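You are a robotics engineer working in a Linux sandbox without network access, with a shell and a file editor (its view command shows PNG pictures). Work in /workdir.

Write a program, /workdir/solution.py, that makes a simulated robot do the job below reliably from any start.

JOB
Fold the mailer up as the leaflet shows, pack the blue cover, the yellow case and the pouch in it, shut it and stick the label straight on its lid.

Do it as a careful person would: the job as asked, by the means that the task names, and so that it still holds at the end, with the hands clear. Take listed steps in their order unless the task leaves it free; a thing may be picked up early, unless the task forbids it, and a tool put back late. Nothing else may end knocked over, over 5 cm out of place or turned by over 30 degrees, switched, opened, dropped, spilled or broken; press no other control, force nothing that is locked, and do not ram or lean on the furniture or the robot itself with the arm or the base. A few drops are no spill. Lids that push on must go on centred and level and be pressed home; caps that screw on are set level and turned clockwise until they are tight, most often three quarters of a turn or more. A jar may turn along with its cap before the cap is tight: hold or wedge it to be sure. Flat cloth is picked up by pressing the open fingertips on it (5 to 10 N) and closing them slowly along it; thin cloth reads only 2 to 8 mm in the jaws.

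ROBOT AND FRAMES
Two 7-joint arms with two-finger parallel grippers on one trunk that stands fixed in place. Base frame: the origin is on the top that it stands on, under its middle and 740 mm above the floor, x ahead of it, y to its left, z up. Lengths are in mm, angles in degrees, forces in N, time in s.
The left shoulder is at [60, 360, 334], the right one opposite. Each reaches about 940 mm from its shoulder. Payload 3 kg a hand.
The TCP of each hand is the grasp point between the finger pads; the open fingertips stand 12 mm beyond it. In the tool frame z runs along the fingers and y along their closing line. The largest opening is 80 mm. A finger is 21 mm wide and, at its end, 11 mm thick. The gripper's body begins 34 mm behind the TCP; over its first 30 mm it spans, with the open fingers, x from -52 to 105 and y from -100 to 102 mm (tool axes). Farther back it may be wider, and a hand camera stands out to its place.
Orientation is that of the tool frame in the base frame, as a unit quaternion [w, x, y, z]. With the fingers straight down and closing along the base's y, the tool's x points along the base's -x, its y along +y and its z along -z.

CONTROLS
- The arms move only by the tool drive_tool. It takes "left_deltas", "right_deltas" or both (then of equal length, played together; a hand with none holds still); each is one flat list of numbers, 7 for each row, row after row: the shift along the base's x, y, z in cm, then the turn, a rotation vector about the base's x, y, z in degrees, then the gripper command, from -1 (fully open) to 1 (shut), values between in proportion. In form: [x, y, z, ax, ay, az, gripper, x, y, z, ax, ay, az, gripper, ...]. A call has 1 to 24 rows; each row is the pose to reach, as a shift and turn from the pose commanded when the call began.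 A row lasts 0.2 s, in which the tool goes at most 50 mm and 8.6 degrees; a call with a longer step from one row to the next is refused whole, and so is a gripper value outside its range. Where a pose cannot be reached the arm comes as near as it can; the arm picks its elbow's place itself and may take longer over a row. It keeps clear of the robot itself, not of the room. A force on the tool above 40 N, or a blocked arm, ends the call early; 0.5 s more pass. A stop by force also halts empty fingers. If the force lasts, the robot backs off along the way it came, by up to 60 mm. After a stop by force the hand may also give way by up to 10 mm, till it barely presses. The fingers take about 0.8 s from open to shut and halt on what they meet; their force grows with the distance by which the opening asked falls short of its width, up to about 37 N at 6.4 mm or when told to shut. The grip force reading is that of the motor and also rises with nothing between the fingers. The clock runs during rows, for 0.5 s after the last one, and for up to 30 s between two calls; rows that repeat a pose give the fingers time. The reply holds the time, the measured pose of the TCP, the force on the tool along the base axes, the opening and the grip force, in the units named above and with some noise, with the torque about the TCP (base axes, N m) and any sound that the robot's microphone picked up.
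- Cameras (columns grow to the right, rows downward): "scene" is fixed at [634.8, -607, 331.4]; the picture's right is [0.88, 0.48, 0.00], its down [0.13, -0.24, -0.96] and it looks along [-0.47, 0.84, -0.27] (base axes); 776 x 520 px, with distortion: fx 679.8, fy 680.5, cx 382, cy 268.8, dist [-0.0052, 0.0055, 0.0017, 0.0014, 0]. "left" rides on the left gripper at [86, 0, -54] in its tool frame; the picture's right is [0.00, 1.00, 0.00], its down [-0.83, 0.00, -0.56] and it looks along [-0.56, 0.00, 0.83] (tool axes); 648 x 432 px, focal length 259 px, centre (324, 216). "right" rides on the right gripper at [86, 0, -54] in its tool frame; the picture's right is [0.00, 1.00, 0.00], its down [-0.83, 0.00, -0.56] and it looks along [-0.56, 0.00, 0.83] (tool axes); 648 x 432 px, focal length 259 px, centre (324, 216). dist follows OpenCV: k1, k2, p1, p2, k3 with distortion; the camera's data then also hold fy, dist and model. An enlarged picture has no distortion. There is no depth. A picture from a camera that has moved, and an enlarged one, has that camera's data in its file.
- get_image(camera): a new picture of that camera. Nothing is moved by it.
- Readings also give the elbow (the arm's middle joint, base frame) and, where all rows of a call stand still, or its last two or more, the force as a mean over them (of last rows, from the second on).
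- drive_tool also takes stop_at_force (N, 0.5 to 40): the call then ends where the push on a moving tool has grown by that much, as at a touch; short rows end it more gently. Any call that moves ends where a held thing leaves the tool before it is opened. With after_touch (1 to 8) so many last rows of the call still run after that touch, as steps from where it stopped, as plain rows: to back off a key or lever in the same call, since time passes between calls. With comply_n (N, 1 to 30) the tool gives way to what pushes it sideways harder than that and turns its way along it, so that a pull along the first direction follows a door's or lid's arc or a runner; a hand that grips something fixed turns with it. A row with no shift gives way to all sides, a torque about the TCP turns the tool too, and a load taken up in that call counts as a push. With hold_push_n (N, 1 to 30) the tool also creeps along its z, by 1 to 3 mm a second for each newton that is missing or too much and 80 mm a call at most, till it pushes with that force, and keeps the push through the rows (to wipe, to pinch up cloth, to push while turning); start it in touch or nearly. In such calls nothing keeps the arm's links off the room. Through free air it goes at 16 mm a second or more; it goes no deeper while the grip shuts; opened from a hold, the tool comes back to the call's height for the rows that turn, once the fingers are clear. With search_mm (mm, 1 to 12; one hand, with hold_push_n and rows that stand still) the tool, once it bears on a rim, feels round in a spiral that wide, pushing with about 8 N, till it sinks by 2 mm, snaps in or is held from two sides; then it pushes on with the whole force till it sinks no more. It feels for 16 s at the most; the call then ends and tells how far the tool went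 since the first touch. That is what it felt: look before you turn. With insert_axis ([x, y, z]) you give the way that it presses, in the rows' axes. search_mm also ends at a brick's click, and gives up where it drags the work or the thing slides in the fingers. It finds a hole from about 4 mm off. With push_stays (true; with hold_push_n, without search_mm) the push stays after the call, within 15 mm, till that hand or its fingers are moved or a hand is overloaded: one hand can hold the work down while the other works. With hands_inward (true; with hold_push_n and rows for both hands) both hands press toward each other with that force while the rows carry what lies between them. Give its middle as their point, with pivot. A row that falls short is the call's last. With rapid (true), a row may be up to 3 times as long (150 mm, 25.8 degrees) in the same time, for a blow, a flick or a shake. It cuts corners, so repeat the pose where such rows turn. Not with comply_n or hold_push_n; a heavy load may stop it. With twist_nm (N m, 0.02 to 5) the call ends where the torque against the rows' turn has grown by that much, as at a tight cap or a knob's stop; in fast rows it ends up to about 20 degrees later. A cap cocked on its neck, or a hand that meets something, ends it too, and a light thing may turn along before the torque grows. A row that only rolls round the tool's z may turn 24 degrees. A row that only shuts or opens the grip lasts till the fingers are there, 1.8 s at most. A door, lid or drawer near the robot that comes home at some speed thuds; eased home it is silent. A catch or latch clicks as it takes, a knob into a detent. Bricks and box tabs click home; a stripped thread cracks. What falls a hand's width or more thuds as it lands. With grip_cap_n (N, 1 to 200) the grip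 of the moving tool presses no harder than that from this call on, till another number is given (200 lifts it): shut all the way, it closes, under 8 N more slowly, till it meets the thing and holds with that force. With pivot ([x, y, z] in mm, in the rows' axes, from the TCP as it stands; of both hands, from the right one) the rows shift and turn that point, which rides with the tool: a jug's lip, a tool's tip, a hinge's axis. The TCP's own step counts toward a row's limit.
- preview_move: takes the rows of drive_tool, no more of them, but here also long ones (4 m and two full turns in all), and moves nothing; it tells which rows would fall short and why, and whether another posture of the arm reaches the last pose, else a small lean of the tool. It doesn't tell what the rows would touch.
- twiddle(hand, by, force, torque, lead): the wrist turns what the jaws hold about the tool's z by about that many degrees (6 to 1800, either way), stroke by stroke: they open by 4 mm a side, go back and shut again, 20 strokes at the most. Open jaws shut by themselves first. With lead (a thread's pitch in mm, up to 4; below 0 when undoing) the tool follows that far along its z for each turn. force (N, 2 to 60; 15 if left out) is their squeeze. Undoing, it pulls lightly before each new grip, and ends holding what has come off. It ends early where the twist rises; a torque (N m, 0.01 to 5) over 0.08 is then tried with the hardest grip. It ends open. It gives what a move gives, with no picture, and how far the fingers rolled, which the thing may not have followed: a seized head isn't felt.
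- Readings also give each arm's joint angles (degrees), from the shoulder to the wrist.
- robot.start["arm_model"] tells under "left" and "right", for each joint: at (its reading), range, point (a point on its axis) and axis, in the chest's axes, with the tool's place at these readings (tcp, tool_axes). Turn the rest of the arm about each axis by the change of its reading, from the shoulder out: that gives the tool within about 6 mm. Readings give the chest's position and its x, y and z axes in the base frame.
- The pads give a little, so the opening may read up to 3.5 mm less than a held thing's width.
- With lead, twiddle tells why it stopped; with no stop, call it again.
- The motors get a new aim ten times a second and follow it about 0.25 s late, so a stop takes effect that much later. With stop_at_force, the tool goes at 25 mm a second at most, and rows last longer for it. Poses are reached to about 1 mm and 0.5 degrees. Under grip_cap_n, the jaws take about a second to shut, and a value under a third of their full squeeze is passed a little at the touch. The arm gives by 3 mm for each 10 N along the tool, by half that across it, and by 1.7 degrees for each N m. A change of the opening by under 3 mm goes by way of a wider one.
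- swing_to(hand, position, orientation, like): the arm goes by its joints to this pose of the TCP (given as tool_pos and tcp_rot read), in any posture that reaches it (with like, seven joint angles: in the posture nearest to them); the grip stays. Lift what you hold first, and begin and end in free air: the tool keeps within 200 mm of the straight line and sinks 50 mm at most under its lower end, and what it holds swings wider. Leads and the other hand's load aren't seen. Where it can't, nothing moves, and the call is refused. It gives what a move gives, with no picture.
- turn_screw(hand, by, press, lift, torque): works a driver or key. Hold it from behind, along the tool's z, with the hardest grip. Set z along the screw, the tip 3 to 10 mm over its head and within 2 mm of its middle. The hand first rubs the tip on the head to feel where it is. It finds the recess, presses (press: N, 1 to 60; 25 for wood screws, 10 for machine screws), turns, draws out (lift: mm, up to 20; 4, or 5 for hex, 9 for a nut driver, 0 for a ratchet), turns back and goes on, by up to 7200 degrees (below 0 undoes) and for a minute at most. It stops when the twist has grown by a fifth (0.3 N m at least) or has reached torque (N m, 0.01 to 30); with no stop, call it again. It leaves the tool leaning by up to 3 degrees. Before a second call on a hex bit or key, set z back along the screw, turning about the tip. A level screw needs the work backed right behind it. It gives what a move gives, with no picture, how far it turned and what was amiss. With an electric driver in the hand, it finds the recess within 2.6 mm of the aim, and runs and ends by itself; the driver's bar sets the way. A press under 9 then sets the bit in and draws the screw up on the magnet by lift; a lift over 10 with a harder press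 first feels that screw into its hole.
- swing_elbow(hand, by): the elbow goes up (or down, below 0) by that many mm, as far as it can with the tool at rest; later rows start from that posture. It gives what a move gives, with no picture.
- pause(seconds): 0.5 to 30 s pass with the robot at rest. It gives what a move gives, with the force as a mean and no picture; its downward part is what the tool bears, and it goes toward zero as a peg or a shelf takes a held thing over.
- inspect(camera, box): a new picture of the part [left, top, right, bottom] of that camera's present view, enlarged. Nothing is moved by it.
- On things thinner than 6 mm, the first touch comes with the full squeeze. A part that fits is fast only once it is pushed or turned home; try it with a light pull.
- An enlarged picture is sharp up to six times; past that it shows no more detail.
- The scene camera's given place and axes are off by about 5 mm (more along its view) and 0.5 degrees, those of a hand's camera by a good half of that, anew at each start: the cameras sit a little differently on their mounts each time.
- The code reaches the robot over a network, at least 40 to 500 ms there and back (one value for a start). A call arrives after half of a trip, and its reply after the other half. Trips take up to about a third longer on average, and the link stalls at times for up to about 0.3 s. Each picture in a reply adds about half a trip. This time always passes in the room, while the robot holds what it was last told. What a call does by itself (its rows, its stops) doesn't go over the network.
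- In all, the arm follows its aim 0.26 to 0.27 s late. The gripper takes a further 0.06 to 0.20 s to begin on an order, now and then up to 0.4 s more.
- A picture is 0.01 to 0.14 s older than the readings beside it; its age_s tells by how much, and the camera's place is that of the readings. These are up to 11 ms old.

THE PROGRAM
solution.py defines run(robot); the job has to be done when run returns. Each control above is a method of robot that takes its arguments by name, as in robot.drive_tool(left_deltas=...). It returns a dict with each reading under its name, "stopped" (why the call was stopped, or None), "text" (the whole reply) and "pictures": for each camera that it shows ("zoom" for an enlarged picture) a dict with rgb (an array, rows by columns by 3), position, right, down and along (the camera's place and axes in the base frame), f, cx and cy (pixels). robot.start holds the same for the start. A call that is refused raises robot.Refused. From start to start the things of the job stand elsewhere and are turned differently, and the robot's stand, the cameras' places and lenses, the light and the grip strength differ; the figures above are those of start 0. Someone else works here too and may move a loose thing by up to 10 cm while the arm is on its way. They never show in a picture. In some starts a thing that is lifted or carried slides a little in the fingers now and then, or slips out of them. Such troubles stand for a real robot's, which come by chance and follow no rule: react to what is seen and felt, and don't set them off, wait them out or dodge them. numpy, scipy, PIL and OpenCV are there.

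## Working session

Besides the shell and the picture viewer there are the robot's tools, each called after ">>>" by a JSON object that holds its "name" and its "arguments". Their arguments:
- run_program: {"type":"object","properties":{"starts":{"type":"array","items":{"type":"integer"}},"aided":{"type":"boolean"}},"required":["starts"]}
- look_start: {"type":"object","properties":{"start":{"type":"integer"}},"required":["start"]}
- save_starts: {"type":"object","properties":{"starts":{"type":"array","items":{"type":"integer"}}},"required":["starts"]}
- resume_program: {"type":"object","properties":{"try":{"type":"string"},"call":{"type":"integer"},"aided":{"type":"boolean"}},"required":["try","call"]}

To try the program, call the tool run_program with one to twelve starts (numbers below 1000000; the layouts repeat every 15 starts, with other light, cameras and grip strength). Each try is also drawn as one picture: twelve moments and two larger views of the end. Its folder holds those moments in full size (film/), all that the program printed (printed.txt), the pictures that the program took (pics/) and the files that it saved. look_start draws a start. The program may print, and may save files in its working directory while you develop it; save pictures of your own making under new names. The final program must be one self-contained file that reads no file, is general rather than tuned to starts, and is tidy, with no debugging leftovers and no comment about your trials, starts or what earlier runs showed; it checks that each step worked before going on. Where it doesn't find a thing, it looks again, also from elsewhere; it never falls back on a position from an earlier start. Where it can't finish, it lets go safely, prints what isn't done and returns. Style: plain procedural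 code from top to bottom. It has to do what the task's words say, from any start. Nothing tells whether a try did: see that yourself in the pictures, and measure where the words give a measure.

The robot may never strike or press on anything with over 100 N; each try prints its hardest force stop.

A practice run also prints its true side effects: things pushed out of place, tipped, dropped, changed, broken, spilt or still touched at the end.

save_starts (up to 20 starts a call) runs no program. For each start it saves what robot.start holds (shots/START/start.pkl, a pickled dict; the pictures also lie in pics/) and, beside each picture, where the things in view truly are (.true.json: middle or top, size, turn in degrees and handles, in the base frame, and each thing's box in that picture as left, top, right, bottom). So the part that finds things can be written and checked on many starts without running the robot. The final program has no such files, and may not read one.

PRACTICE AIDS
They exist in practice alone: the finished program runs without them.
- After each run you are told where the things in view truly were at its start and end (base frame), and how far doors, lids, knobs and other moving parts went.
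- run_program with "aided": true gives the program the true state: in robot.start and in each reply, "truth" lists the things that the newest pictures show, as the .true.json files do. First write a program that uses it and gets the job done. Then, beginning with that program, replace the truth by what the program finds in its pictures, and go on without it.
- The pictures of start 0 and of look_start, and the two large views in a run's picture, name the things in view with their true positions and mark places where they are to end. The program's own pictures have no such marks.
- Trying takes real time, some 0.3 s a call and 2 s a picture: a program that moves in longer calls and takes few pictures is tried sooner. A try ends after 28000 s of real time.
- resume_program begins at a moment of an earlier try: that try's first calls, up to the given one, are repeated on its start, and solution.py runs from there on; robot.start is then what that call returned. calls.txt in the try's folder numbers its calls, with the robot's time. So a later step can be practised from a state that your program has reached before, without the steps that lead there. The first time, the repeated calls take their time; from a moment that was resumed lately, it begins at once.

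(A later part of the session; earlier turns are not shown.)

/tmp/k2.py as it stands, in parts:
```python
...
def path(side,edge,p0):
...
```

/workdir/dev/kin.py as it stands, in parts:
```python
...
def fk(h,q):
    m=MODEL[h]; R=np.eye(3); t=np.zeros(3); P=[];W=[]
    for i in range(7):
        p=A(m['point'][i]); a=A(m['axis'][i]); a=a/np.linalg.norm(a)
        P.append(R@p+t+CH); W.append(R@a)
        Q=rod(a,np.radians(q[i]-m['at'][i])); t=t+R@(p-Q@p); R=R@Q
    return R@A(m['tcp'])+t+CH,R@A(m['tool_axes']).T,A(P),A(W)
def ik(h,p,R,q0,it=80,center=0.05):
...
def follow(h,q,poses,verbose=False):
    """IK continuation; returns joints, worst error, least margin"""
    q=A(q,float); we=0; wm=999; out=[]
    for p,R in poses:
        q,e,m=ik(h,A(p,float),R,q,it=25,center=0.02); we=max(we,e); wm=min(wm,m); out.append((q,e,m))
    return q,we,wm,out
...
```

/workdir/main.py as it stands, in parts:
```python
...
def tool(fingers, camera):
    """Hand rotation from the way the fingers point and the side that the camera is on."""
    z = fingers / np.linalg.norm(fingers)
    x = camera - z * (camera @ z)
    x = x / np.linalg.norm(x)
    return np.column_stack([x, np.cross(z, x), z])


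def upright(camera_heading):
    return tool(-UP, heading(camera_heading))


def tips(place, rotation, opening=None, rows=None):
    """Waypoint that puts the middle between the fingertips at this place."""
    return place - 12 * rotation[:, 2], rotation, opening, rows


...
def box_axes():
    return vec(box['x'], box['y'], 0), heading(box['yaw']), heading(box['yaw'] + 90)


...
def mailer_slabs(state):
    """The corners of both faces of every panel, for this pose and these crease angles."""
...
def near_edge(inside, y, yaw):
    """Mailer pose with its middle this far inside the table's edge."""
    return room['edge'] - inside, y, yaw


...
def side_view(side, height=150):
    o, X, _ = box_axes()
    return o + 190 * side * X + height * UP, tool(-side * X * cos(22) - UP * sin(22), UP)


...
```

```bash
cd /workdir; cat > /tmp/k3.py <<'E'
import sys; sys.path.insert(0,'/workdir/dev')
import kin, looks as L, numpy as np
m=L.m; UP=m.UP; cos,sin=m.cos,m.sin
HAND=np.array([(x,y,z) for x in(-52,105) for y in(-100,100) for z in(-34,-100)]+[(0,40,12),(0,-40,12)])
def setup(side,edge):
    m.room['edge']=edge; m.box.update({k:0. for k in m.PANELS if k!='base'}); m.box.update(front=90,back=80,lid=-15)
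    m.box.update(dict(zip(('x','y','yaw'),m.near_edge(2,255,118) if side<0 else m.near_edge(45,140,55))))
    o,X,Y=m.box_axes(); out=side*X; crease=o+108*out+1.5*UP+(-5 if side<0 else -35)*Y
    across=lambda a: out*cos(a)+UP*sin(a)
    lead=lambda pl,p: m.tips(pl+34.2*across(p-90),m.tool(-across(p),side*Y))[:2]
    pts=np.vstack([np.linspace(s,np.roll(s,1,axis=0),8).reshape(-1,3) for s in m.mailer_slabs(m.box)])
    return o,X,Y,out,crease,across,lead,pts
def dist(pts,t,R):
    l=(pts-t)@R; lo=np.array([-52,-100,-100]); hi=np.array([105,100,12])
    return np.linalg.norm(np.maximum(0,np.maximum(lo-l,l-hi)),axis=1).min()
for side,h,qs,qr in((-1,'right',m.SIDE_POSTURE[-1],[-53,62,85,125,-29,51,-161]),(1,'left',m.SIDE_POSTURE[1],[14,13,-31,117,30,86,-64])):
  for edge in(350,398):
    o,X,Y,out,crease,across,lead,pts=setup(side,edge)
    p,R=m.side_view(side)
    q0,e,mm=kin.ik(h,p,R,qs,center=0.0)
    for do,du in((0,0),(100,130),(130,180)):
        q1,e1,m1,_=kin.follow(h,q0,[(p+(do*out+du*UP)*i/5,R) for i in range(1,6)])
        pe,Re=lead(crease+200*out+250*UP,50); q2,e2,m2=kin.ik(h,pe,Re,qr,center=0)
        D=[];Z=[]
        for s in np.linspace(0,1,15):
            t,Q,P,W=kin.fk(h,q1+s*(q2-q1)); D.append(dist(pts,t,Q)); Z.append((t+HAND@Q.T)[:,2].min())
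        print(side,edge,do,du,'q1',q1.round(),'e%.0f m%.0f'%(e1,m1),'q2',q2.round(),'m%.0f'%m2,'minD %.0f minZ %.0f'%(min(D),min(Z)))
        if edge==350 and do==100:
            for s in np.linspace(0,1,6):
                t,Q,P,W=kin.fk(h,q1+s*(q2-q1)); print('     ',t.round(),'elbow',P[3].round(),'wrist',P[5].round())
E
python3 /tmp/k3.py; grep -h 'roll_wall:889 swing' runs/064_start*/log.txt | cut -c1-100; grep -h 'fold_ears.* swing' runs/064_start1*/log.txt | cut -c1-100
```

```text
-1 350 0 0 q1 [ 24.  28.  11. 120.  79.  64.  35.] e0 m54 q2 [ -53.   62.   85.  125.  -29.   51. -161.] m37 minD 0 minZ -3
-1 350 100 130 q1 [ 18.  13.   4. 122.  69.  78.  47.] e0 m52 q2 [ -53.   62.   85.  125.  -29.   51. -161.] m37 minD 52 minZ 14
      [484.  -1. 280.] elbow [ 201. -308.  624.] wrist [ 507. -180.  414.]
      [445. -32. 173.] elbow [ 251. -318.  596.] wrist [ 508. -172.  337.]
      [414. -50. 116.] elbow [ 291. -351.  564.] wrist [ 501. -167.  288.]
      [409. -48. 107.] elbow [ 315. -403.  533.] wrist [ 496. -165.  278.]
      [443. -36. 145.] elbow [ 318. -466.  503.] wrist [ 501. -177.  311.]
      [513. -45. 239.] elbow [ 297. -535.  475.] wrist [ 512. -220.  379.]
-1 350 130 180 q1 [ 17.   9.   1. 120.  67.  84.  51.] e0 m52 q2 [ -53.   62.   85.  125.  -29.   51. -161.] m37 minD 70 minZ 24
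-1 398 0 0 q1 [ 23.  33.   9. 112.  75.  67.  39.] e0 m62 q2 [ -47.   64.   83.  115.  -28.   55. -164.] m35 minD 0 minZ 1
-1 398 100 130 q1 [ 18.  19.   3. 112.  68.  81.  49.] e0 m61 q2 [ -47.   64.   83.  115.  -28.   55. -164.] m35 minD 58 minZ 22
-1 398 130 180 q1 [ 16.  16.   1. 110.  65.  86.  53.] e0 m61 q2 [ -47.   64.   83.  115.  -28.   55. -164.] m35 minD 77 minZ 33
1 350 0 0 q1 [ 17.  21. -28. 133.  46.  95.  13.] e0 m41 q2 [ 14.  13. -31. 117.  30.  86. -64.] m57 minD 27 minZ 106
1 350 100 130 q1 [ 10.  17. -33. 116.  38. 114.  22.] e0 m44 q2 [ 14.  13. -31. 117.  30.  86. -64.] m57 minD 169 minZ 184
      [471. 378. 280.] elbow [225. 375. 616.] wrist [537. 528. 433.]
      [481. 381. 268.] elbow [222. 373. 617.] wrist [538. 519. 436.]
      [491. 385. 258.] elbow [218. 371. 619.] wrist [539. 509. 439.]
      [503. 390. 249.] elbow [215. 369. 621.] wrist [539. 500. 442.]
      [516. 395. 243.] elbow [212. 368. 623.] wrist [540. 491. 445.]
      [530. 400. 239.] elbow [209. 366. 625.] wrist [540. 481. 448.]
1 350 130 180 q1 [  8.  17. -33. 108.  38. 121.  25.] e0 m45 q2 [ 14.  13. -31. 117.  30.  86. -64.] m57 minD 186 minZ 197
1 398 0 0 q1 [ 14.  27. -26. 123.  47.  98.  16.] e0 m51 q2 [ 13.  22. -30. 107.  33.  90. -64.] m67 minD 27 minZ 107
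1 398 100 130 q1 [  7.  24. -29. 105.  42. 117.  24.] e0 m53 q2 [ 13.  22. -30. 107.  33.  90. -64.] m67 minD 169 minZ 184
1 398 130 180 q1 [  4.  25. -30.  97.  42. 124.  27.] e0 m54 q2 [ 13.  22. -30. 107.  33.  90. -64.] m67 minD 186 minZ 197
[102 t234] roll_wall:889 swing |l F1,2,8 |R 490,0,99 F0,-1,0 w39.9 q-40,70,68,124,-41,36,-159   M347
[149 t357] roll_wall:889 swing |L 497,362,99 F-0,-0,0 w39.7 q18,24,-28,128,41,70,-74   M303,141,55 f
[154 t370] roll_wall:889 swing |L 497,362,98 F-1,-0,-0 w75.4 q19,24,-30,128,41,70,-74   M300,136,55 
[101 t223] roll_wall:889 swing |R 484,3,99 F0,1,0 w40.5 q-39,69,68,125,-41,35,-157   M346,256,118 ti
[160 t379] roll_wall:889 swing |L 496,359,99 F0,0,0 w40.0 q17,24,-28,128,40,70,-73   M303,139,56 til
[95 t205] roll_wall:889 swing |R 486,0,99 F-0,0,0 w40.2 q-40,70,68,125,-42,36,-158   M347,255,118 ti
[142 t317] roll_wall:889 swing |L 499,360,98 F1,0,1 w40.4 |r F-0,-0,4 q16,24,-27,127,40,70,-73   M30
[94 t222] roll_wall:889 swing |R 486,2,99 F1,-0,0 w39.7 q-40,70,68,124,-42,36,-158   M347,256,118 ti
[141 t346] roll_wall:889 swing |L 501,358,98 F-0,1,0 w40.1 |r F-0,-1,6 q18,24,-28,127,40,70,-74   M3
[101 t249] roll_wall:889 swing |l F0,1,8 |R 487,2,99 F-0,-0,0 w39.7 q-39,70,68,124,-41,36,-158   M34
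[161 t421] roll_wall:889 swing |L 497,355,98 F0,1,0 w39.8 q18,24,-28,128,41,70,-73   M303,137,55 til
[101 t212] roll_wall:889 swing |R 380,66,52 F0,-0,1 w39.9 q19,42,19,115,53,63,1 !STOP stopped (right
[103 t220] roll_wall:889 swing |R 539,0,99 F-1,0,-0 w65.3 q-37,73,69,114,-39,42,-162   M399,255,118 
[152 t342] roll_wall:889 swing |L 553,358,99 F0,-0,-1 w40.5 |r F0,-2,8 q5,29,-14,116,36,71,-68   M35
[161 t361] roll_wall:889 swing |L 554,358,99 F0,-0,-1 w66.5 |r F-2,-2,5 q9,30,-19,116,38,73,-69   M3
[101 t217] roll_wall:889 swing |l F-1,-0,9 |R 486,1,99 F0,-1,0 w39.7 q-40,70,68,125,-41,35,-158   M3
[130 t296] roll_wall:889 swing |l F1,-1,9 |R 487,-1,99 F0,0,1 w55.3 q-40,70,68,125,-42,36,-158   M34
[159 t373] roll_wall:889 swing |R 387,70,63 F3,-2,-0 w55.3 q-5,42,48,131,-46,19,-119 (left tool)   M
[166 t382] roll_wall:889 swing |l F0,-2,7 |R 490,-0,98 F-1,0,-0 w80.0 q-38,67,67,124,-36,35,-162   M
[110 t241] roll_wall:889 swing |R 532,2,99 F0,0,0 w40.1 q-37,73,69,116,-40,41,-161   M395,258,118 f8
[120 t262] roll_wall:889 swing |R 531,2,99 F0,-1,0 w67.3 q-37,72,68,116,-40,40,-161   M394,258,117 f
[152 t370] roll_wall:889 swing |l F-1,2,5 |R 539,1,99 F-1,-1,0 w55.7 q-33,65,64,116,-28,38,-169   M4
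[160 t389] roll_wall:889 swing |R 539,1,98 F-0,0,0 w67.2 q-37,73,69,114,-40,42,-162   M397,252,118 t
[101 t235] roll_wall:889 swing |R 305,2,53 F1,0,1 w39.9 q9,36,29,128,36,61,-35 !STOP stopped (right 
[103 t241] roll_wall:889 swing |R 487,1,99 F0,0,-0 w65.0 q-40,70,68,124,-41,36,-158   M348,255,118 f
[151 t369] roll_wall:889 swing |L 499,359,99 F2,-1,1 w40.4 q17,24,-27,127,40,70,-73   M304,140,55 f8
[100 t221] roll_wall:889 swing |R 317,6,52 F-0,-0,1 w40.2 q15,36,22,126,44,64,-26 !STOP stopped (rig
[102 t226] roll_wall:889 swing |R 268,-37,64 F-1,0,0 w65.1 q-3,41,44,128,4,68,-76 !STOP stopped (rig
[104 t232] roll_wall:889 swing |R 487,1,99 F-0,0,-1 w79.9 q-40,70,68,124,-41,36,-159   M346,254,118 
[154 t351] roll_wall:889 swing |L 496,358,99 F0,-0,-1 w40.4 q17,24,-27,128,40,70,-73   M302,139,55 t
[96 t214] roll_wall:889 swing |R 486,1,99 F-1,-0,0 w39.9 q-40,70,68,125,-42,36,-158   M347,256,118 f
[162 t370] roll_wall:889 swing |L 503,360,98 F-0,0,-0 w40.4 |r F0,-0,7 q16,25,-27,126,40,70,-73   M3
[100 t205] roll_wall:889 swing |R 304,-6,52 F0,0,-0 w40.5 q8,36,29,128,35,61,-37 !STOP stopped (righ
[102 t211] roll_wall:889 swing |R 484,-0,99 F0,1,0 w65.4 q-40,70,68,125,-42,35,-158   M344,255,118 f
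[148 t323] roll_wall:889 swing |L 497,356,98 F0,-0,1 w39.6 q17,24,-26,128,40,69,-73   M302,138,55 f8
[153 t335] roll_wall:889 swing |L 497,356,98 F0,-0,-0 w74.9 q18,24,-28,127,41,70,-74   M298,131,55 f
[84 t183] fold_ears:852 swing |l F0,-0,10 |R 434,85,150 F-0,-0,1 w0.0 q43,28,-10,121,86,72,34   M347
[131 t305] fold_ears:852 swing |L 413,296,150 F-1,1,-0 w29.7 q26,24,-37,132,48,98,11   M303,141,55 f
[82 t172] fold_ears:852 swing |l F-1,-1,6 |R 435,87,150 F0,-0,-0 w0.1 q44,28,-10,120,86,72,34   M347
[142 t326] fold_ears:852 swing |L 414,296,150 F-0,0,-0 w29.5 |r F-0,-1,4 q25,24,-37,132,48,98,11   M
[77 t157] fold_ears:852 swing |l F-1,-1,6 |R 435,88,150 F1,-0,1 w0.0 q44,28,-11,120,86,72,34   M346,
[124 t271] fold_ears:852 swing |L 413,293,150 F-0,0,-0 w29.7 q24,23,-36,132,48,97,12   M304,141,55 f
[76 t170] fold_ears:852 swing |l F-0,-2,5 |R 436,87,149 F-1,-1,0 w0.0 q43,28,-10,120,86,72,34   M347
[123 t296] fold_ears:852 swing |L 414,295,150 F0,0,0 w29.5 |r F-2,-3,10 q26,24,-37,132,48,97,11   M3
[83 t194] fold_ears:852 swing |l F-1,0,9 |R 434,87,149 F-0,-0,-0 w0.0 q43,28,-10,120,86,72,34   M346
[142 t363] fold_ears:852 swing |L 412,294,150 F0,-0,0 w29.4 |r F-1,-3,10 q25,23,-37,132,48,97,11   M
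```

```bash
cd /workdir; cat >> /tmp/k3.py <<'E'
print()
from scipy.spatial.transform import Rotation as Ro
def dense(P):
    D=[]
    for (p,R),(p1,R1) in zip(P,P[1:]):
        rv=Ro.from_matrix(R1@R.T).as_rotvec(); k=int(max(np.linalg.norm(p1-p)/30,np.degrees(np.linalg.norm(rv))/8))+1
        D+=[(p+(p1-p)*i/k,Ro.from_rotvec(rv*i/k).as_matrix()@R) for i in range(1,k+1)]
    return D
side,h=-1,'right'
for edge in (350,398):
  for (so,su,sp) in ((200,250,50),(220,300,50),(220,300,70),(250,300,40)):
    o,X,Y,out,crease,across,lead,pts=setup(side,edge)
    p,R=m.side_view(side); q0,e,mm=kin.ik(h,p,R,[44,28,-10,120,86,72,34],center=0.0)
    pe,Re=lead(crease+so*out+su*UP,sp)
    q1,e1,m1,outs=kin.follow(h,q0,dense([(p,R),(p+100*out+130*UP,R),(pe,Re)]))
    q2,e2,m2=kin.ik(h,pe,Re,[-53,62,85,125,-29,51,-161],center=0)
    print(edge,so,su,sp,'q1',q1.round(),'e%.0f m%.0f'%(e1,m1),'q2',q2.round(),'m%.0f'%m2)
    for s in np.linspace(0,1,5):
        t,Q,P,W=kin.fk(h,q1+s*(q2-q1)); print('     ',t.round(),'elbow',P[3].round(),'wrist',P[5].round(),'D%.0f'%dist(pts,t,Q))
E
python3 /tmp/k3.py | tail -49
```

```text
350 200 250 50 q1 [ 94.  41. -81. 120.  77.  90. 119.] e45 m0 q2 [ -53.   62.   85.  125.  -29.   51. -161.] m37
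      [513. -45. 239.] elbow [ 127. -138.  564.] wrist [ 499. -148.  438.] D186
      [ 419. -180.    6.] elbow [ 252. -159.  506.] wrist [ 509. -198.  212.] D78
      [ 298. -179.  -73.] elbow [ 339. -252.  465.] wrist [ 450. -196.   92.] D100
      [327. -66.  -7.] elbow [ 362. -387.  456.] wrist [ 455. -151.  156.] D0
      [513. -45. 239.] elbow [ 297. -535.  475.] wrist [ 512. -220.  379.] D192
350 220 300 50 q1 [ 94.  31. -82. 118.  67.  88. 119.] e58 m0 q2 [ -56.   61.   91.  122.  -26.   57. -161.] m38
      [522. -62. 289.] elbow [ 130. -185.  600.] wrist [ 506. -171.  485.] D236
      [ 453. -158.   62.] elbow [ 240. -184.  542.] wrist [ 526. -183.  273.] D82
      [ 346. -159.  -34.] elbow [ 327. -263.  495.] wrist [ 482. -180.  144.] D68
      [363. -60.  33.] elbow [ 352. -394.  477.] wrist [ 484. -149.  200.] D0
      [522. -62. 289.] elbow [ 282. -544.  488.] wrist [ 521. -238.  429.] D241
350 220 300 70 q1 [ 57.   3. -30. 121.  25.  60. 119.] e139 m0 q2 [ -54.   47.   93.  120.  -31.   62. -155.] m52
      [523. -64. 301.] elbow [ 143. -309.  646.] wrist [ 472. -148.  503.] D223
      [500. -79. 189.] elbow [ 196. -283.  621.] wrist [ 484. -119.  410.] D132
      [467. -76. 123.] elbow [ 256. -313.  591.] wrist [ 488. -113.  344.] D96
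      [467. -51. 155.] elbow [ 286. -391.  567.] wrist [ 495. -126.  365.] D126
      [523. -64. 301.] elbow [ 260. -496.  553.] wrist [ 503. -195.  483.] D221
350 250 300 40 q1 [ 81.  32. -76. 116.  72.  97. 119.] e42 m0 q2 [ -59.   69.   90.  121.  -22.   59. -167.] m30
      [535. -86. 283.] elbow [ 167. -192.  593.] wrist [ 537. -218.  466.] D263
      [ 448. -175.   52.] elbow [ 272. -206.  528.] wrist [ 545. -232.  247.] D103
      [ 334. -167.  -39.] elbow [ 348. -293.  473.] wrist [ 490. -219.  115.] D87
      [359. -68.  31.] elbow [ 359. -426.  447.] wrist [ 494. -179.  172.] D0
      [535. -86. 283.] elbow [ 282. -571.  447.] wrist [ 540. -278.  401.] D266
398 200 250 50 q1 [ 85.  52. -81. 110.  83.  99. 119.] e45 m0 q2 [ -47.   64.   83.  115.  -28.   55. -164.] m35
      [561. -45. 239.] elbow [ 164. -113.  520.] wrist [ 547. -148.  438.] D186
      [ 457. -182.  -11.] elbow [ 283. -162.  466.] wrist [ 555. -218.  188.] D83
      [ 336. -168.  -86.] elbow [ 354. -259.  434.] wrist [ 493. -204.   70.] D104
      [376. -59. -13.] elbow [ 370. -382.  435.] wrist [ 504. -152.  147.] D1
      [561. -45. 239.] elbow [ 315. -516.  465.] wrist [ 557. -218.  382.] D192
398 220 300 50 q1 [ 84.  56. -89. 107.  85. 109. 119.] e49 m0 q2 [ -50.   62.   87.  112.  -26.   61. -164.] m37
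      [570. -62. 289.] elbow [ 168. -107.  510.] wrist [ 555. -167.  487.] D236
      [ 472. -205.    8.] elbow [ 294. -166.  455.] wrist [ 580. -252.  200.] D116
      [ 343. -177.  -72.] elbow [ 360. -269.  426.] wrist [ 512. -227.   66.] D118
      [389. -63.  15.] elbow [ 368. -393.  437.] wrist [ 528. -162.  162.] D0
      [570. -62. 289.] elbow [ 303. -523.  478.] wrist [ 567. -236.  432.] D241
398 220 300 70 q1 [  90.   74. -103.  106.   86.  112.  119.] e54 m0 q2 [ -47.   48.   87.  111.  -32.   65. -158.] m51
      [571. -64. 301.] elbow [139. -60. 437.] wrist [ 521. -107.  516.] D221
      [ 475. -278.   -2.] elbow [ 290. -141.  410.] wrist [ 587. -279.  193.] D189
      [ 339. -228.  -81.] elbow [ 359. -254.  413.] wrist [ 517. -252.   54.] D167
      [408. -97.  19.] elbow [ 360. -374.  463.] wrist [ 543. -162.  187.] D25
      [571. -64. 301.] elbow [ 284. -479.  540.] wrist [ 547. -192.  484.] D221
398 250 300 40 q1 [ 74.  46. -77. 105.  82. 108. 119.] e42 m0 q2 [ -53.   70.   87.  111.  -22.   63. -169.] m29
      [583. -86. 283.] elbow [ 205. -153.  541.] wrist [ 585. -218.  466.] D263
      [ 484. -183.   28.] elbow [ 308. -203.  477.] wrist [ 591. -260.  210.] D107
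      [ 368. -158.  -53.] elbow [ 365. -297.  433.] wrist [ 531. -233.   83.] D90
      [407. -63.  26.] elbow [ 369. -417.  423.] wrist [ 543. -183.  159.] D0
      [583. -86. 283.] elbow [ 305. -548.  440.] wrist [ 586. -276.  403.] D266
```

```bash
cd /workdir; python3 - <<'E'
exec(open('/tmp/k3.py').read().split('for side,h,qs,qr')[0])
side,h=-1,'right'
def dip(q1,q2,pts):
    T=[kin.fk(h,q1+s*(q2-q1))[:2] for s in np.linspace(0,1,13)]
    return min(t[2] for t,Q in T)-min(T[0][0][2],T[-1][0][2]), min(dist(pts,t,Q) for t,Q in T), min((t+HAND@Q.T)[:,2].min() for t,Q in T)
for edge in (350,398):
    o,X,Y,out,crease,across,lead,pts=setup(side,edge)
    p,R=m.side_view(side); q0,e,mm=kin.ik(h,p,R,[44,28,-10,120,86,72,34],center=0.0)
    q1,e1,m1,outs=kin.follow(h,q0,[(p+(100*out+130*UP)*i/5,R) for i in range(1,6)])
    pe,Re=lead(crease+200*out+250*UP,50); q2,e2,m2=kin.ik(h,pe,Re,[-53,62,85,125,-29,51,-161],center=0)
    t,Q,_,_=kin.fk(h,(q1+q2)/2); print('mid',t.round(),Q.round(2).T)
    for hd in (180,210,240,270,300):
        pm=np.array([edge+150,-60,300.]); qm,e,mm=kin.ik(h,pm,m.upright(hd),(q1+q2)/2,center=0)
        print(edge,hd,qm.round(),'e%.0f m%.0f'%(e,mm),np.round(dip(q1,qm,pts)),np.round(dip(qm,q2,pts)))
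E
```

```text
mid [390. -64.  75.] [[-0.36 -0.93 -0.04]
 [-0.53  0.17  0.83]
 [-0.76  0.32 -0.56]]
350 180 [ -6.  -1.  40. 124.   1.  56.  34.] e0 m50 [-15. 162. 237.] [-75. 111. 141.]
350 210 [ -6.  -1.  40. 124.   1.  56.   4.] e0 m50 [-15. 163. 228.] [-76. 120. 139.]
350 240 [ -5.  -1.  40. 124.   1.  56. -26.] e0 m50 [-15. 169. 218.] [-77. 137. 136.]
350 270 [ -7.  -1.  41. 124.   1.  56. -56.] e0 m50 [-15. 169. 211.] [-74. 131. 137.]
350 300 [ -9.  -1.  44. 124.   1.  56. -86.] e0 m50 [-14. 169. 206.] [-69. 125. 141.]
mid [442. -48.  84.] [[-0.38 -0.92 -0.1 ]
 [-0.54  0.13  0.83]
 [-0.75  0.37 -0.55]]
398 180 [  3.   7.  29. 116.  -4.  58.  34.] e0 m58 [-23. 162. 234.] [-82. 100. 135.]
398 210 [  2.   7.  30. 116.  -4.  58.   4.] e0 m58 [-23. 159. 223.] [-79. 112. 137.]
398 240 [  0.   7.  32. 116.  -4.  58. -25.] e0 m58 [-23. 167. 213.] [-74. 132. 138.]
398 270 [ -3.   7.  35. 116.  -5.  58. -55.] e0 m58 [-23. 169. 205.] [-68. 132. 142.]
398 300 [ -6.   8.  39. 116.  -6.  58. -84.] e0 m58 [-24. 169. 199.] [-60. 130. 150.]
```

```bash
cd /workdir; python3 - <<'E'
exec(open('/tmp/k3.py').read().split('for side,h,qs,qr')[0])
side,h=-1,'right'
def dip(q1,q2,pts):
    T=[kin.fk(h,q1+s*(q2-q1))[:2] for s in np.linspace(0,1,13)]
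    return min(t[2] for t,Q in T)-min(T[0][0][2],T[-1][0][2]), min(dist(pts,t,Q) for t,Q in T), min((t+HAND@Q.T)[:,2].min() for t,Q in T)
for edge in (350,398):
    o,X,Y,out,crease,across,lead,pts=setup(side,edge)
    p,R=m.side_view(side); q0,e,mm=kin.ik(h,p,R,[44,28,-10,120,86,72,34],center=0.0)
    q1,e1,m1,outs=kin.follow(h,q0,[(p+(100*out+130*UP)*i/5,R) for i in range(1,6)])
    pe,Re=lead(crease+200*out+250*UP,50); q2,e2,m2=kin.ik(h,pe,Re,[-53,62,85,125,-29,51,-161],center=0)
    print(q1.round(),q2.round())
    for like in ([-30,10,60,125,-10,60,-90],[-40,20,75,125,-20,60,-100],[-50,30,85,125,-30,60,-110]):
      for hd in (270,):
       for z in (300,360):
        pm=np.array([edge+150,-60,z]); qm,e,mm=kin.ik(h,pm,m.upright(hd),like,center=0)
        print(edge,hd,z,qm.round(),'e%.0f m%.0f'%(e,mm),np.round(dip(q1,qm,pts)),np.round(dip(qm,q2,pts)))
E
```

```text
[ 35.  13. -14. 122.  72.  81.  46.] [ -53.   62.   85.  125.  -29.   51. -161.]
350 270 300 [-28.  -1.  62. 124.   1.  56. -57.] e0 m50 [ -9. 169. 214.] [-28. 169. 173.]
350 270 360 [-33.  -9.  64. 119.   9.  66. -62.] e0 m55 [  0. 169. 237.] [-13. 184. 183.]
350 270 300 [-47.  -4.  81. 124.   5.  57. -59.] e0 m50 [ -1. 169. 221.] [  0. 180. 198.]
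350 270 360 [-47. -18.  75. 118.  18.  67. -69.] e0 m56 [  0. 169. 245.] [  0. 192. 197.]
350 270 300 [-60.   7.  96. 124.  -8.  57. -50.] e0 m50 [-28. 169. 198.] [  0. 180. 200.]
350 270 360 [-72.  12. 110. 119. -12.  66. -47.] e0 m54 [-20. 169. 203.] [  0. 192. 200.]
[ 32.  20. -14. 112.  71.  85.  47.] [ -47.   64.   83.  115.  -28.   55. -164.]
398 270 300 [-23.  11.  56. 116. -10.  59. -51.] e0 m58 [-30. 169. 199.] [-23. 169. 177.]
398 270 360 [-26.   6.  60. 110.  -6.  67. -54.] e0 m64 [ -2. 169. 221.] [ -7. 186. 188.]
398 270 300 [-29.  13.  64. 116. -14.  59. -49.] e0 m58 [-37. 168. 193.] [ -9. 179. 187.]
398 270 360 [-36.   9.  71. 110.  -9.  67. -52.] e0 m64 [ -7. 169. 216.] [  0. 192. 198.]
398 270 300 [-34.  16.  69. 115. -17.  60. -46.] e0 m59 [-44. 161. 187.] [ -2. 180. 193.]
398 270 360 [-40.  12.  76. 110. -12.  68. -50.] e0 m64 [-12. 169. 212.] [  0. 192. 200.]
```

```bash
cd /workdir; grep -A14 'done fold_ears1' runs/064_start2/log.txt | sed 's/!STOP.*measured one/!STOP/' | cut -c1-210;  grep -A9 'done fold_ears1' runs/064_start11/log.txt | cut -c1-210; grep -A9 'done fold_ears-1' runs/064_start4/log.txt | sed 's/!STOP.*measured one/!STOP/'| cut -c1-210; grep -B12 -A3 'ear has sprung' runs/064_start8/log.txt | cut -c1-210
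```

```text
# done fold_ears1 from 123 t337 M355,140,55 f83 lfe89 lbe89 lw89 lr81 ll97 rfe86 rbe77 
[152 t342] roll_wall:889 swing |L 553,358,99 F0,-0,-1 w40.5 |r F0,-2,8 q5,29,-14,116,36,71,-68   M355,140,55 f83 b85 lfe89 lbe89 lw89 lr81 ll97 
[153 t344] roll_wall:890 |L 551,355,-41 F-1,0,-0 w50.3 |r F-0,-1,6   M355,140,55 f83 b85 lfe89 lbe89 lw89 lr81 ll97 
[154 t345] roll_wall:891 |L 538,337,-35 F2,3,-0 w50.0 |r F-1,-1,7   M354,139,55 f83 b85 lfe89 lbe89 lw89 lr81 ll97 
[155 t350] roll_wall:892 |L 457,220,87 F5,10,20 w49.4 |r F-1,-2,7   M353,140,55 tilt1 f83 lfe89 lw89 lr81 ll97 rfe86 rbe85 rw63 rr71 rl9 
[156 t352] roll_wall:894 |L 450,202,85 F12,5,34 w48.5 |r F1,2,13   M353,139,55 tilt6 f87 lfe89 lw89 lr81 ll97 rfe88 rbe87 rw76 rr78 rl9 
[157 t353] roll_wall:895 |L 448,197,80 F2,2,6 w50.3 !STOP   M353,138,55 tilt7 f88 lfe89 lw89 lr81 ll97 rfe88 rbe87 rw73 rr83 rl10 
# PRINT Could not roll the right wall in: stopped in row 6 (left hand): the force on the tool passed its limit at 40 N (the readings are from after the stop); the commanded pose is now the measured one.
[158 t357] back_off:1255 |L 459,215,195 F-1,0,-0 w66.5   M354,139,55 tilt6 f88 b85 lfe89 lbe89 lw89 lr81 ll97 rr46 rl9 
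[159 t358] slide:626 |R 363,39,53 F-0,-0,1 w2.8   M354,139,55 tilt6 f88 b85 lfe89 lbe89 lw89 lr81 ll97 rr46 rl9 
[160 t359] present:663 |R 361,38,48 F-1,-1,6 w2.9   M354,140,55 tilt1 f83 b85 lfe89 lbe89 lw89 lr81 ll98 rr46 rl9 
[161 t361] roll_wall:889 swing |L 554,358,99 F0,-0,-1 w66.5 |r F-2,-2,5 q9,30,-19,116,38,73,-69   M354,140,55 f83 b85 lfe89 lbe89 lw89 lr81 ll98 rr46 rl9 
[162 t363] roll_wall:890 |L 551,356,-42 F-0,0,-0 w49.6 |r F-1,-2,4   M354,141,55 f83 b85 lfe89 lbe89 lw89 lr81 ll98 rw38 rr46 
[163 t364] roll_wall:891 |L 538,335,-34 F-0,0,-1 w49.6   M354,141,55 f83 b85 lfe89 lbe89 lw89 lr81 ll98 rw38 rr46 rl9 
[164 t369] roll_wall:892 |L 453,215,80 F-0,0,0 w49.6   M354,141,55 f83 lfe89 lw89 lr81 ll98 rfe86 rbe87 rw73 rr60 rl11 
# done fold_ears1 from 113 t312 M303,141,55 f83 lfe89 lbe89 lw89 lr81 ll98 rfe86 rbe83 
[142 t317] roll_wall:889 swing |L 499,360,98 F1,0,1 w40.4 |r F-0,-0,4 q16,24,-27,127,40,70,-73   M303,141,55 f83 b85 lfe89 lbe89 lw89 lr81 ll98 
[143 t319] roll_wall:890 |L 496,358,-40 F-1,-1,-0 w50.6 |r F-0,-1,4   M303,141,55 f83 b85 lfe89 lbe89 lw89 lr81 ll98 
[144 t320] roll_wall:891 |L 484,337,-34 F-0,0,0 w50.6 |r F1,-1,4   M303,141,55 f83 b85 lfe89 lbe89 lw89 lr81 ll98 
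[145 t325] roll_wall:892 |L 399,216,80 F1,2,1 w50.1 |r F-2,-4,5   M303,140,55 f83 lfe89 lw89 lr81 ll98 rfe91 rbe91 rw90 rr28 rl11 
[146 t327] roll_wall:894 |L 387,199,71 F-0,0,2 w50.3   M303,140,55 f83 lfe89 lw89 lr81 ll98 rfe91 rbe91 rw90 rr66 rl9 
[147 t330] roll_wall:895 |L 383,193,46 F-0,-0,2 w45.4 (left tool)   M303,140,55 f83 lfe89 lw89 lr81 ll98 rfe89 rbe89 rw90 rr86 rl46 
[148 t332] roll_wall:896 |L 386,200,40 F1,1,0 w25.2   M303,140,55 f84 lfe89 lw89 lr81 ll98 rfe90 rbe89 rw90 rr88 rl68 
[149 t334] slide:626 |L 346,226,40 F-0,-1,2 w24.9 |R 276,58,49 F2,1,5 w2.8   M265,160,57 f84 lfe89 lw89 lr81 ll98 rfe89 rbe89 rw89 rr89 rl69 
[150 t336] latch_wall:904 |L 346,224,32 F-1,-0,7 w24.9   M265,160,58 f84 lfe89 lw89 lr81 ll98 rfe89 rbe89 rw89 rr89 rl72 
# done fold_ears-1 from 87 t233 M394,258,117 f89 lfe86 lbe78 
[110 t241] roll_wall:889 swing |R 532,2,99 F0,0,0 w40.1 q-37,73,69,116,-40,41,-161   M395,258,118 f89 b57 
[111 t243] roll_wall:890 |R 529,5,-41 F1,1,-0 w50.4   M394,258,118 f89 b57 
[112 t244] roll_wall:891 |R 517,29,-36 F-0,-0,-0 w50.4   M394,258,118 f89 b57 
[113 t250] roll_wall:892 |R 452,157,80 F1,-3,0 w49.9   M394,258,117 f89 lfe90 lbe93 lw90 lr27 ll13 
[114 t251] roll_wall:894 |l F-1,4,-1 |R 443,175,72 F1,-3,4 w50.2   M393,259,117 f89 b58 lfe92 lbe97 lw90 lr44 ll34 
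[115 t254] roll_wall:895 |R 441,187,64 F0,-0,2 w59.8 !STOP   M394,259,118 f88 b60 lfe89 lbe92 lw90 lr21 ll87 
# PRINT Could not roll the left wall in: stopped in row 11 (right hand): the force on the tool passed its limit at 43 N (the readings are from after the stop); the commanded pose is now the measured one.
[116 t256] back_off:1255 |R 444,183,132 F0,-0,0 w67.3 !REACH q15,45,46,100,-36,50,-132 right hand out of reach, approached as far as the arm can: row 6 (row 6: the arm would meet the other arm; short by 29.0   
# PRINT The right hand could not back off: the right hand cannot reach its place.
[135 t306] fold_ear:845 pause |r F-2,1,8   M301,140,56 f83 lfe89 lbe89 lw89 lr81 ll97 rfe148 
[136 t309] fold_ear:846 |L 457,265,94 F-1,1,0 w40.4 |r F-1,-1,9   M305,139,55 f83 lfe89 lbe89 lw89 lr81 ll97 rfe87 
[137 t311] fold_ear:841 |L 317,362,91 F0,0,0 w40.4 |r F1,-0,7   M305,139,55 f83 lfe89 lbe89 lw89 lr81 ll97 
[138 t313] fold_ear:842 |L 300,336,44 F-0,-0,-0 w40.4 |r F0,-0,8   M305,139,55 f83 lfe89 lbe89 lw89 lr81 ll97 
[139 t317] fold_ear:843 |L 317,255,50 F3,6,-2 w40.4 |r F-1,-5,8   M300,139,57 tilt1 f83 lfe89 lw89 lr81 ll97 rfe87 rbe113 rwg7 
[140 t318] fold_ear:844 |L 316,256,49 F2,8,-1 w17.3 |r F-1,-7,9 (left tool)   M302,138,56 tilt1 f83 lfe89 lw89 lr81 ll97 rfe87 rbe133 
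[141 t320] fold_ear:844 |L 317,256,49 F0,5,-1 w13.5 |r F0,-5,3   M303,136,56 tilt1 f84 lfe89 lw89 lr81 ll97 rfe87 rbe140 rwg-3 
[142 t326] fold_ear:845 pause |l F0,5,-0 |r F-0,-5,2   M303,137,56 tilt1 f84 lfe89 lw89 lr81 ll97 rfe87 rbe137 
[143 t330] fold_ear:846 |L 367,328,95 F0,-0,1 w39.7   M303,138,56 tilt1 f83 lfe89 lbe89 lw89 lr81 ll97 rbe81 
[144 t331] fold_ears:858 |L 413,296,152 F-1,-1,-0 w39.7   M303,138,55 tilt1 f83 lfe89 lbe89 lw89 lr81 ll97 rbe81 
[145] look left fold_ears:859   M304,138,55 tilt1 f83 lfe89 lbe89 lw89 lr81 ll97 rbe81
#  OFF [145]  seen 4.8s mailer x300.9(-3.1) y134.2(-3.8) yaw56.0(+1.0) b83.5(?) rfe38.6(?) rbe86.0(+5.0)
# PRINT Could not fold the right ears in: an ear has sprung back.
[147 t338] back_off:1255 |L 443,340,193 F1,-0,0 w64.5   M304,138,55 tilt1 f83 b85 l-14 lfe89 lbe89 lw89 lr81 ll97 
[148 t340] slide:626 |R 313,42,47 F-0,-1,-0 w2.5   M306,143,55 tilt1 f83 b85 l-14 lfe89 lbe89 lw89 lr81 ll97 
[149 t341] present:663 |R 313,42,47 F1,-2,8 w2.5   M306,144,55 tilt1 f83 b85 l-14 lfe89 lbe89 lw89 lr81 ll97 
```

```bash
cd /workdir; grep -A32 'done packyellow' runs/064_start14/log.txt | sed 's/ f8[0-9] .*rl9[0-9]//' | cut -c1-260; echo;  grep -A26 'done packyellow' runs/063_start12/log.txt | sed 's/ f8[0-9] .*rl9[0-9]//' | cut -c1-200; python3 - <<'E'
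import sys; sys.path.insert(0,'/workdir/dev')
import kin,numpy as np
t,R,P,W=kin.fk('left',[44,42,32,116,-41,33,-77]); print(t.round(),R.round(2),P.round())
E
cat /tmp/lay.py | head -30
```

```text
# done packyellow from 251 t672 M301,119,-5  blu(-1,-4,11 y0 t0) yel(-0,-6,27 y0 t0)
[284 t678] pack:1051 |L 335,45,219 F0,-0,-0 w55.8   M301,119,-5  blu(-1,-4,11 y0 t0) yel(-0,-6,27 y0 t0)
[285] look left pack:1052   M301,119,-5
#   seen 0.8s mailer x301.6(+0.6) y118.0(-1.0) yaw-5.3(-0.3) l-17.9(-1.6)
[287] look left is_packed:973   M301,119,-5
#  NOTSEEN [287] 0.9s find_item ('pouch',) [ 175. -207.   14.] y-1 t0
[289 t685] seek:984 |L 194,-92,221 F1,0,-1 w69.6   M301,119,-5 f83 lfe89 lbe89 lwg91 lw89 lr79 ll100 rfe89  blu(-1,-4,11 y0 t0) yel(-0,-6,27 y0 t0)
[290] look left seek:985   M301,119,-5 f83 lfe89 lbe89 lwg91 lw89 lr79 ll100 rfe89
#   seen 1.0s item pouch x175.2 y-207.0 z14.2 yaw-0.4 tilt0.0 match1.0 true [ 175. -207.   14.] y-1 t0
[293 t691] pick:1014 |L 181,-205,108 F-0,-0,-0 w69.6   M301,119,-5 f83 lfe89 lbe89 lw89 lr79 ll100 rfe89 rr86  blu(-1,-4,11 y0 t0) yel(-0,-6,27 y0 t0)
[294] look left pick:1015   M301,119,-5 f83 lfe89 lbe89 lw89 lr79 ll100 rfe89 rr86
#   seen 1.1s item pouch x176.0 y-207.5 z14.4 yaw-1.2 tilt0.1 match1.0 true [ 175. -207.   14.] y-1 t0
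[297 t696] pick:1021 |L 184,-206,53 F-0,-0,-0 w69.6   M301,119,-5  blu(-1,-4,11 y0 t0) yel(-0,-6,27 y0 t0)
[298 t698] pick:1022 |L 186,-208,24 F0,-0,-0 w69.6   M301,119,-5  blu(-1,-4,11 y0 t0) yel(-0,-6,27 y0 t0)
[299 t700] pick:1023 |L 184,-208,24 F0,0,-0 w40.8   M301,119,-5  blu(-1,-4,11 y0 t0) yel(-0,-6,27 y0 t0)
[300 t701] pick:1025 |L 184,-208,24 F0,0,-0 w40.8 !REACH q44,42,32,116,-41,33,-77 left hand out of reach, approached as far as the arm can: row 1 (row 1: the arm would meet the robot's body; short by 15   M301,119,-5  blu(-1,-4,11 y0 t0) yel(-0,-6,27 y0 t0)
# PRINT Could not pack the pouch: the left hand cannot reach its place.
[301 t702] back_off:1253 |L 184,-208,28 F0,-0,-0 w40.8 !REACH q44,42,32,116,-40,33,-77 left hand out of reach, approached as far as the arm can: row 1 (row 1: the arm would meet the robot's body; short by 10   M301,119,-5  blu(-1,-4,11 y0 t0) yel(-0,-6,27 y0 t
# PRINT The left hand could not back off: the left hand cannot reach its place.
[302 t704] put_in:1032 |L 287,-43,27 F-0,0,-0 w40.8   M302,124,-5  blu(0,-5,11 y0 t0) yel(-0,-7,27 y0 t0)
[303] look left put_in:1033   M302,124,-5
#   seen 0.4s mailer x302.1(+0.1) y123.8(-0.2) yaw-5.1(-0.1)
[305 t708] put_in:1038 |L 299,89,28 F-1,-5,15 w40.8   M304,198,-3  blu(0,-8,11 y1 t0) yel(1,-10,27 y1 t0) pou(-9,-107,19 y-2 t14)
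[306] look left put_in:1039   M304,198,-3
#   seen 0.6s item_in_hand pouch x-7.0 y0.4 z8.8 yaw0.3 tilt-0.5 match0.9 true [-10.    0.    9.2]
[308 t711] put_in:1042 |L 299,90,28 F-1,1,7 w40.8 !STOP stopped in row 2 (left hand): the force on the tool passed its limit at 43 N (the readings are from after the stop); the commanded pose is now the measured one   M304,198,-3  blu(0,-8,11 y1 t0) yel(1,-10,
# PRINT Could not pack the pouch: stopped in row 2 (left hand): the force on the tool passed its limit at 43 N (the readings are from after the stop); the commanded pose is now the measured one.
[309 t714] back_off:1253 |L 298,89,160 F1,0,0 w40.8   M304,198,-3  blu(0,-8,11 y1 t0) yel(1,-10,27 y1 t0) pou(-10,-107,150 y-2 t14)
[310 t715] put_in:1032 |L 288,-41,160 F-0,-0,-1 w40.7   M304,198,-3  blu(0,-8,11 y1 t0) yel(1,-10,27 y1 t0)
[311] look left put_in:1033   M304,198,-3
#  OFF [311]  seen 2.5s mailer x299.0(-5.0) y160.5(-37.5) yaw-0.7(+2.3)
[313 t722] put_in:1038 |L 298,129,148 F0,1,-0 w40.7   M304,198,-3  blu(0,-8,11 y1 t0) yel(1,-10,27 y1 t0) pou(-13,-67,137 y2 t15)
[314] look left put_in:1039   M304,198,-3

# done packyellow from 237 t548 M303,121,-4  blu(0,-4,11 y0 t0) yel(0,-5,27 y0 t0)
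[270 t552] pack:1049 |L 338,49,220 F-1,1,1 w55.7   M303,121,-4  blu(0,-4,11 y0 t0) yel(0,-5,27 y0 t0)
[271] look left pack:1050   M303,121,-4
#   seen 0.9s mailer x303.8(+0.8) y120.6(-0.4) yaw-4.2(-0.2) l-17.3(-1.3)
[273] look left is_packed:971   M303,121,-4
#  NOTSEEN [273] 0.9s find_item ('pouch',) [ 167. -226.   14.] y-1 t0
[275 t557] seek:982 |L 185,-109,222 F-0,-0,-0 w69.9   M303,121,-4 f83 lfe89 lbe89 lwg92 lw89 lr79 ll99 rfe89  blu(0,-4,11 y0 t0) yel(0,-5,27 y0 t0)
[276] look left seek:983   M303,121,-4 f83 lbe89 lwg92 lw89 lr79 ll99 rfe89 rr86
#   seen 1.7s item pouch x168.9 y-225.7 z14.2 yaw-1.5 tilt0.0 match1.0 true [ 167. -226.   14.] y-1 t0
[278] preview item_grip:1002 left hand would fall short: row 1, 2 (row 1: the arm would meet the robot's body; short by 14.0 mm and 5.0 degrees; no clear posture reaches the last pose from 
[279] preview item_grip:1002 left hand would fall short: row 1, 2 (row 1: the arm would meet the other arm; short by 23.0 mm and 17.0 degrees; no clear posture reaches the last pose from he
[280] preview item_grip:1002 left hand would fall short: row 2 (row 2: the arm would meet the robot's body; short by 66.0 mm and 0.0 degrees; no clear posture reaches the last pose from her
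[281] preview item_grip:1002 left hand would fall short: row 1, 2 (row 1: the arm would meet the other arm; short by 37.0 mm and 27.0 degrees; no clear posture reaches the last pose from he
[282] preview item_grip:1002 left hand would fall short: row 2 (row 2: the arm would meet the robot's body; short by 66.0 mm and 0.0 degrees; no clear posture reaches the last pose from her
[283] preview item_grip:1002 left hand would fall short: row 1, 2 (row 1: the arm would meet the other arm; short by 37.0 mm and 27.0 degrees; no clear posture reaches the last pose from he
[285 t563] pick:1012 |L 192,-228,109 F0,-0,-0 w69.9   M303,121,-4  blu(0,-4,11 y0 t0) yel(0,-5,27 y0 t0)
[286] look left pick:1013   M303,121,-4
#   seen 1.6s item pouch x168.2 y-225.9 z14.4 yaw-1.3 tilt0.0 match1.0 true [ 167. -226.   14.] y-1 t0
[288] preview item_grip:1002 left hand would fall short: row 1, 2 (row 1: the arm would meet the robot's body; short by 6.0 mm and 6.0 degrees; no clear posture reaches the last pose from h
[289] preview item_grip:1002 left hand would fall short: row 1, 2 (row 1: the arm would meet the robot's body; short by 17.0 mm and 89.0 degrees; no clear posture reaches the last pose from
[290] preview item_grip:1002 left hand would fall short: row 2 (row 2: the arm would meet the robot's body; short by 67.0 mm and 1.0 degrees; no clear posture reaches the last pose from her
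[291] preview item_grip:1002 left hand would fall short: row 1, 2 (row 1: the arm would meet the other arm; short by 30.0 mm and 108.0 degrees; no clear posture reaches the last pose from h
[292] preview item_grip:1002 left hand would fall short: row 2 (row 2: the arm would meet the robot's body; short by 67.0 mm and 1.0 degrees; no clear posture reaches the last pose from her
[293] preview item_grip:1002 left hand would fall short: row 1, 2 (row 1: the arm would meet the other arm; short by 30.0 mm and 108.0 degrees; no clear posture reaches the last pose from h
[295 t568] pick:1019 |L 190,-226,53 F0,-0,-0 w69.9   M303,121,-4  blu(0,-4,11 y0 t0) yel(0,-5,27 y0 t0)
[296 t570] pick:1020 |L 190,-226,24 F-1,0,0 w69.9   M303,121,-4  blu(0,-4,11 y0 t0) yel(0,-5,27 y0 t0)
[297 t572] pick:1021 |L 190,-226,24 F0,-0,-0 w43.5   M303,121,-4  blu(0,-4,11 y0 t0) yel(0,-5,27 y0 t0)
[ 185. -209.   29.] [[ 1.   -0.03  0.01]
 [-0.03 -1.   -0.01]
 [ 0.01  0.01 -1.  ]] [[  60.  360.  334.]
 [  60.  360.  334.]
 [ 212.  213.  569.]
 [ 219.  146.  522.]
 [ 206. -123.  236.]
 [ 206. -123.  236.]
 [ 184. -209.  129.]]
import json,glob,pickle
for s in range(15):
    T={}
    for f in glob.glob('shots/%d/pics/*.true.json'%s):
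        d=json.load(open(f))
        for t in (d if isinstance(d,list) else d.get('things',d)): T[t['name']]=t
    print(s,' '.join('%s(%d,%d,%d)'%(n[:4] if n!='label feeder' else 'feed',*T[n]['centre'][:2],T[n]['yaw']) if n in T else n+'?' for n in['mailer','blue cover','yellow case','pouch','label feeder','label']))
```

```bash
cd /workdir; ls runs/064_start14 | grep -v look_ | head -40; sed -n 298,304p runs/064_start14/calls.txt | cut -c1-400; grep -rh 'out of reach' runs/0[0-4]*/log.txt runs/0[0-4]*/printed.txt 2>/dev/null | cut -c1-420 | awk 'length>200' | head -12; grep -h '!REACH' runs/06[2-4]*/log.txt | grep -v back_off | cut -c1-60 | awk '{print $3}' | sort | uniq -c
```

```text
calls.txt
film.png
log.txt
main_used.txt
printed.txt
solution.py
state_crease_tuck.pkl
state_fold_ears-1.pkl
state_fold_ears1.pkl
state_fold_wall-1.pkl
state_fold_wall1.pkl
state_fold_wing-1.pkl
state_fold_wing1.pkl
state_packblue.pkl
state_packpouch.pkl
state_packyellow.pkl
state_place_box.pkl
state_raise_back_wall.pkl
state_raise_front_wall.pkl
state_survey.pkl
state_turn_blank.pkl
298 697.8 s drive_tool
299 699.9 s drive_tool
300 701.0 s drive_tool
301 702.3 s drive_tool
302 704.2 s drive_tool
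303 704.6 s get_image
304 705.1 s get_image
[14 t30] a125 | R [286.8, 194.3, 50.2] F[1.2, 0.2, 1.3] w2.6 right hand out of reach, approached as far as the arm can:row 3 (row 3: the arm would meet the robot's body; short by 5.0 mm and 5.0 degrees) 
[1 t4]  | L [332.0, 304.8, 136.0] F[-0.9, -0.2, -0.7] w70.0 left hand out of reach, approached as far as the arm can:row 11 (row 11: joint 4 at its end (1 is at the shoulder); short by 35.0 mm and 0.0 degrees) 
[1 t30]  | L [291.7, 370.6, 17.8] F[1.1, 3.0, 20.0] w59.6 | R [506.8, 85.6, 119.2] F[0.3, 0.8, 0.4] w0.0 right hand out of reach, approached as far as the arm can:row 10 (row 10: the arm is stretched; short by 33.0 mm and 7.0 degrees) 
[2 t32]  | L [291.7, 370.6, 17.8] F[-0.3, 2.6, 19.4] w59.6 | R [503.5, 86.4, 108.3] F[1.0, -0.4, 0.0] w0.0 right hand out of reach, approached as far as the arm can:row 1 (row 1: the arm is stretched; short by 11.0 mm and 1.0 degrees) 
[2 t82]  | L [484.0, 153.4, -0.7] F[-0.1, -0.5, -0.6] w29.6 | R [399.2, -147.2, 328.8] F[-0.5, -0.1, 1.0] w0.0 left hand out of reach, approached as far as the arm can:row 5 (row 5: the arm is stretched; short by 8.0 mm and 0.0 degrees) 
[19 t149] w85 | L [365.1, 316.0, 46.8] F[1.3, 0.8, 0.8] w2.5 | R [343.9, 97.7, 101.1] F[-0.6, 0.0, 0.0] w41.8 right hand out of reach, approached as far as the arm can:row 16 (row 16: the arm would meet the other arm; short by 11.0 mm and 0.0 degrees) 
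[20 t150] over | L [365.1, 316.0, 46.8] F[1.5, -0.7, 1.4] w2.5 | R [344.1, 99.0, 101.0] F[0.7, -0.2, 1.4] w41.8 right hand out of reach, approached as far as the arm can:row 1 (row 1: the arm would meet the other arm; short by 5.0 mm and 0.0 degrees) 
[21 t151] down | L [365.1, 316.1, 47.0] F[0.8, -0.3, 2.0] w2.5 | R [344.1, 98.9, 101.1] F[-0.3, -1.0, 0.4] w41.8 right hand out of reach, approached as far as the arm can:row 1 (row 1: the arm would meet the other arm; short by 6.0 mm and 2.0 degrees) 
      2 crease_tuck:1070
      2 crease_tuck:1079
      2 pack:708
      1 pack:720
      1 pick:1025
      1 slide:626
```

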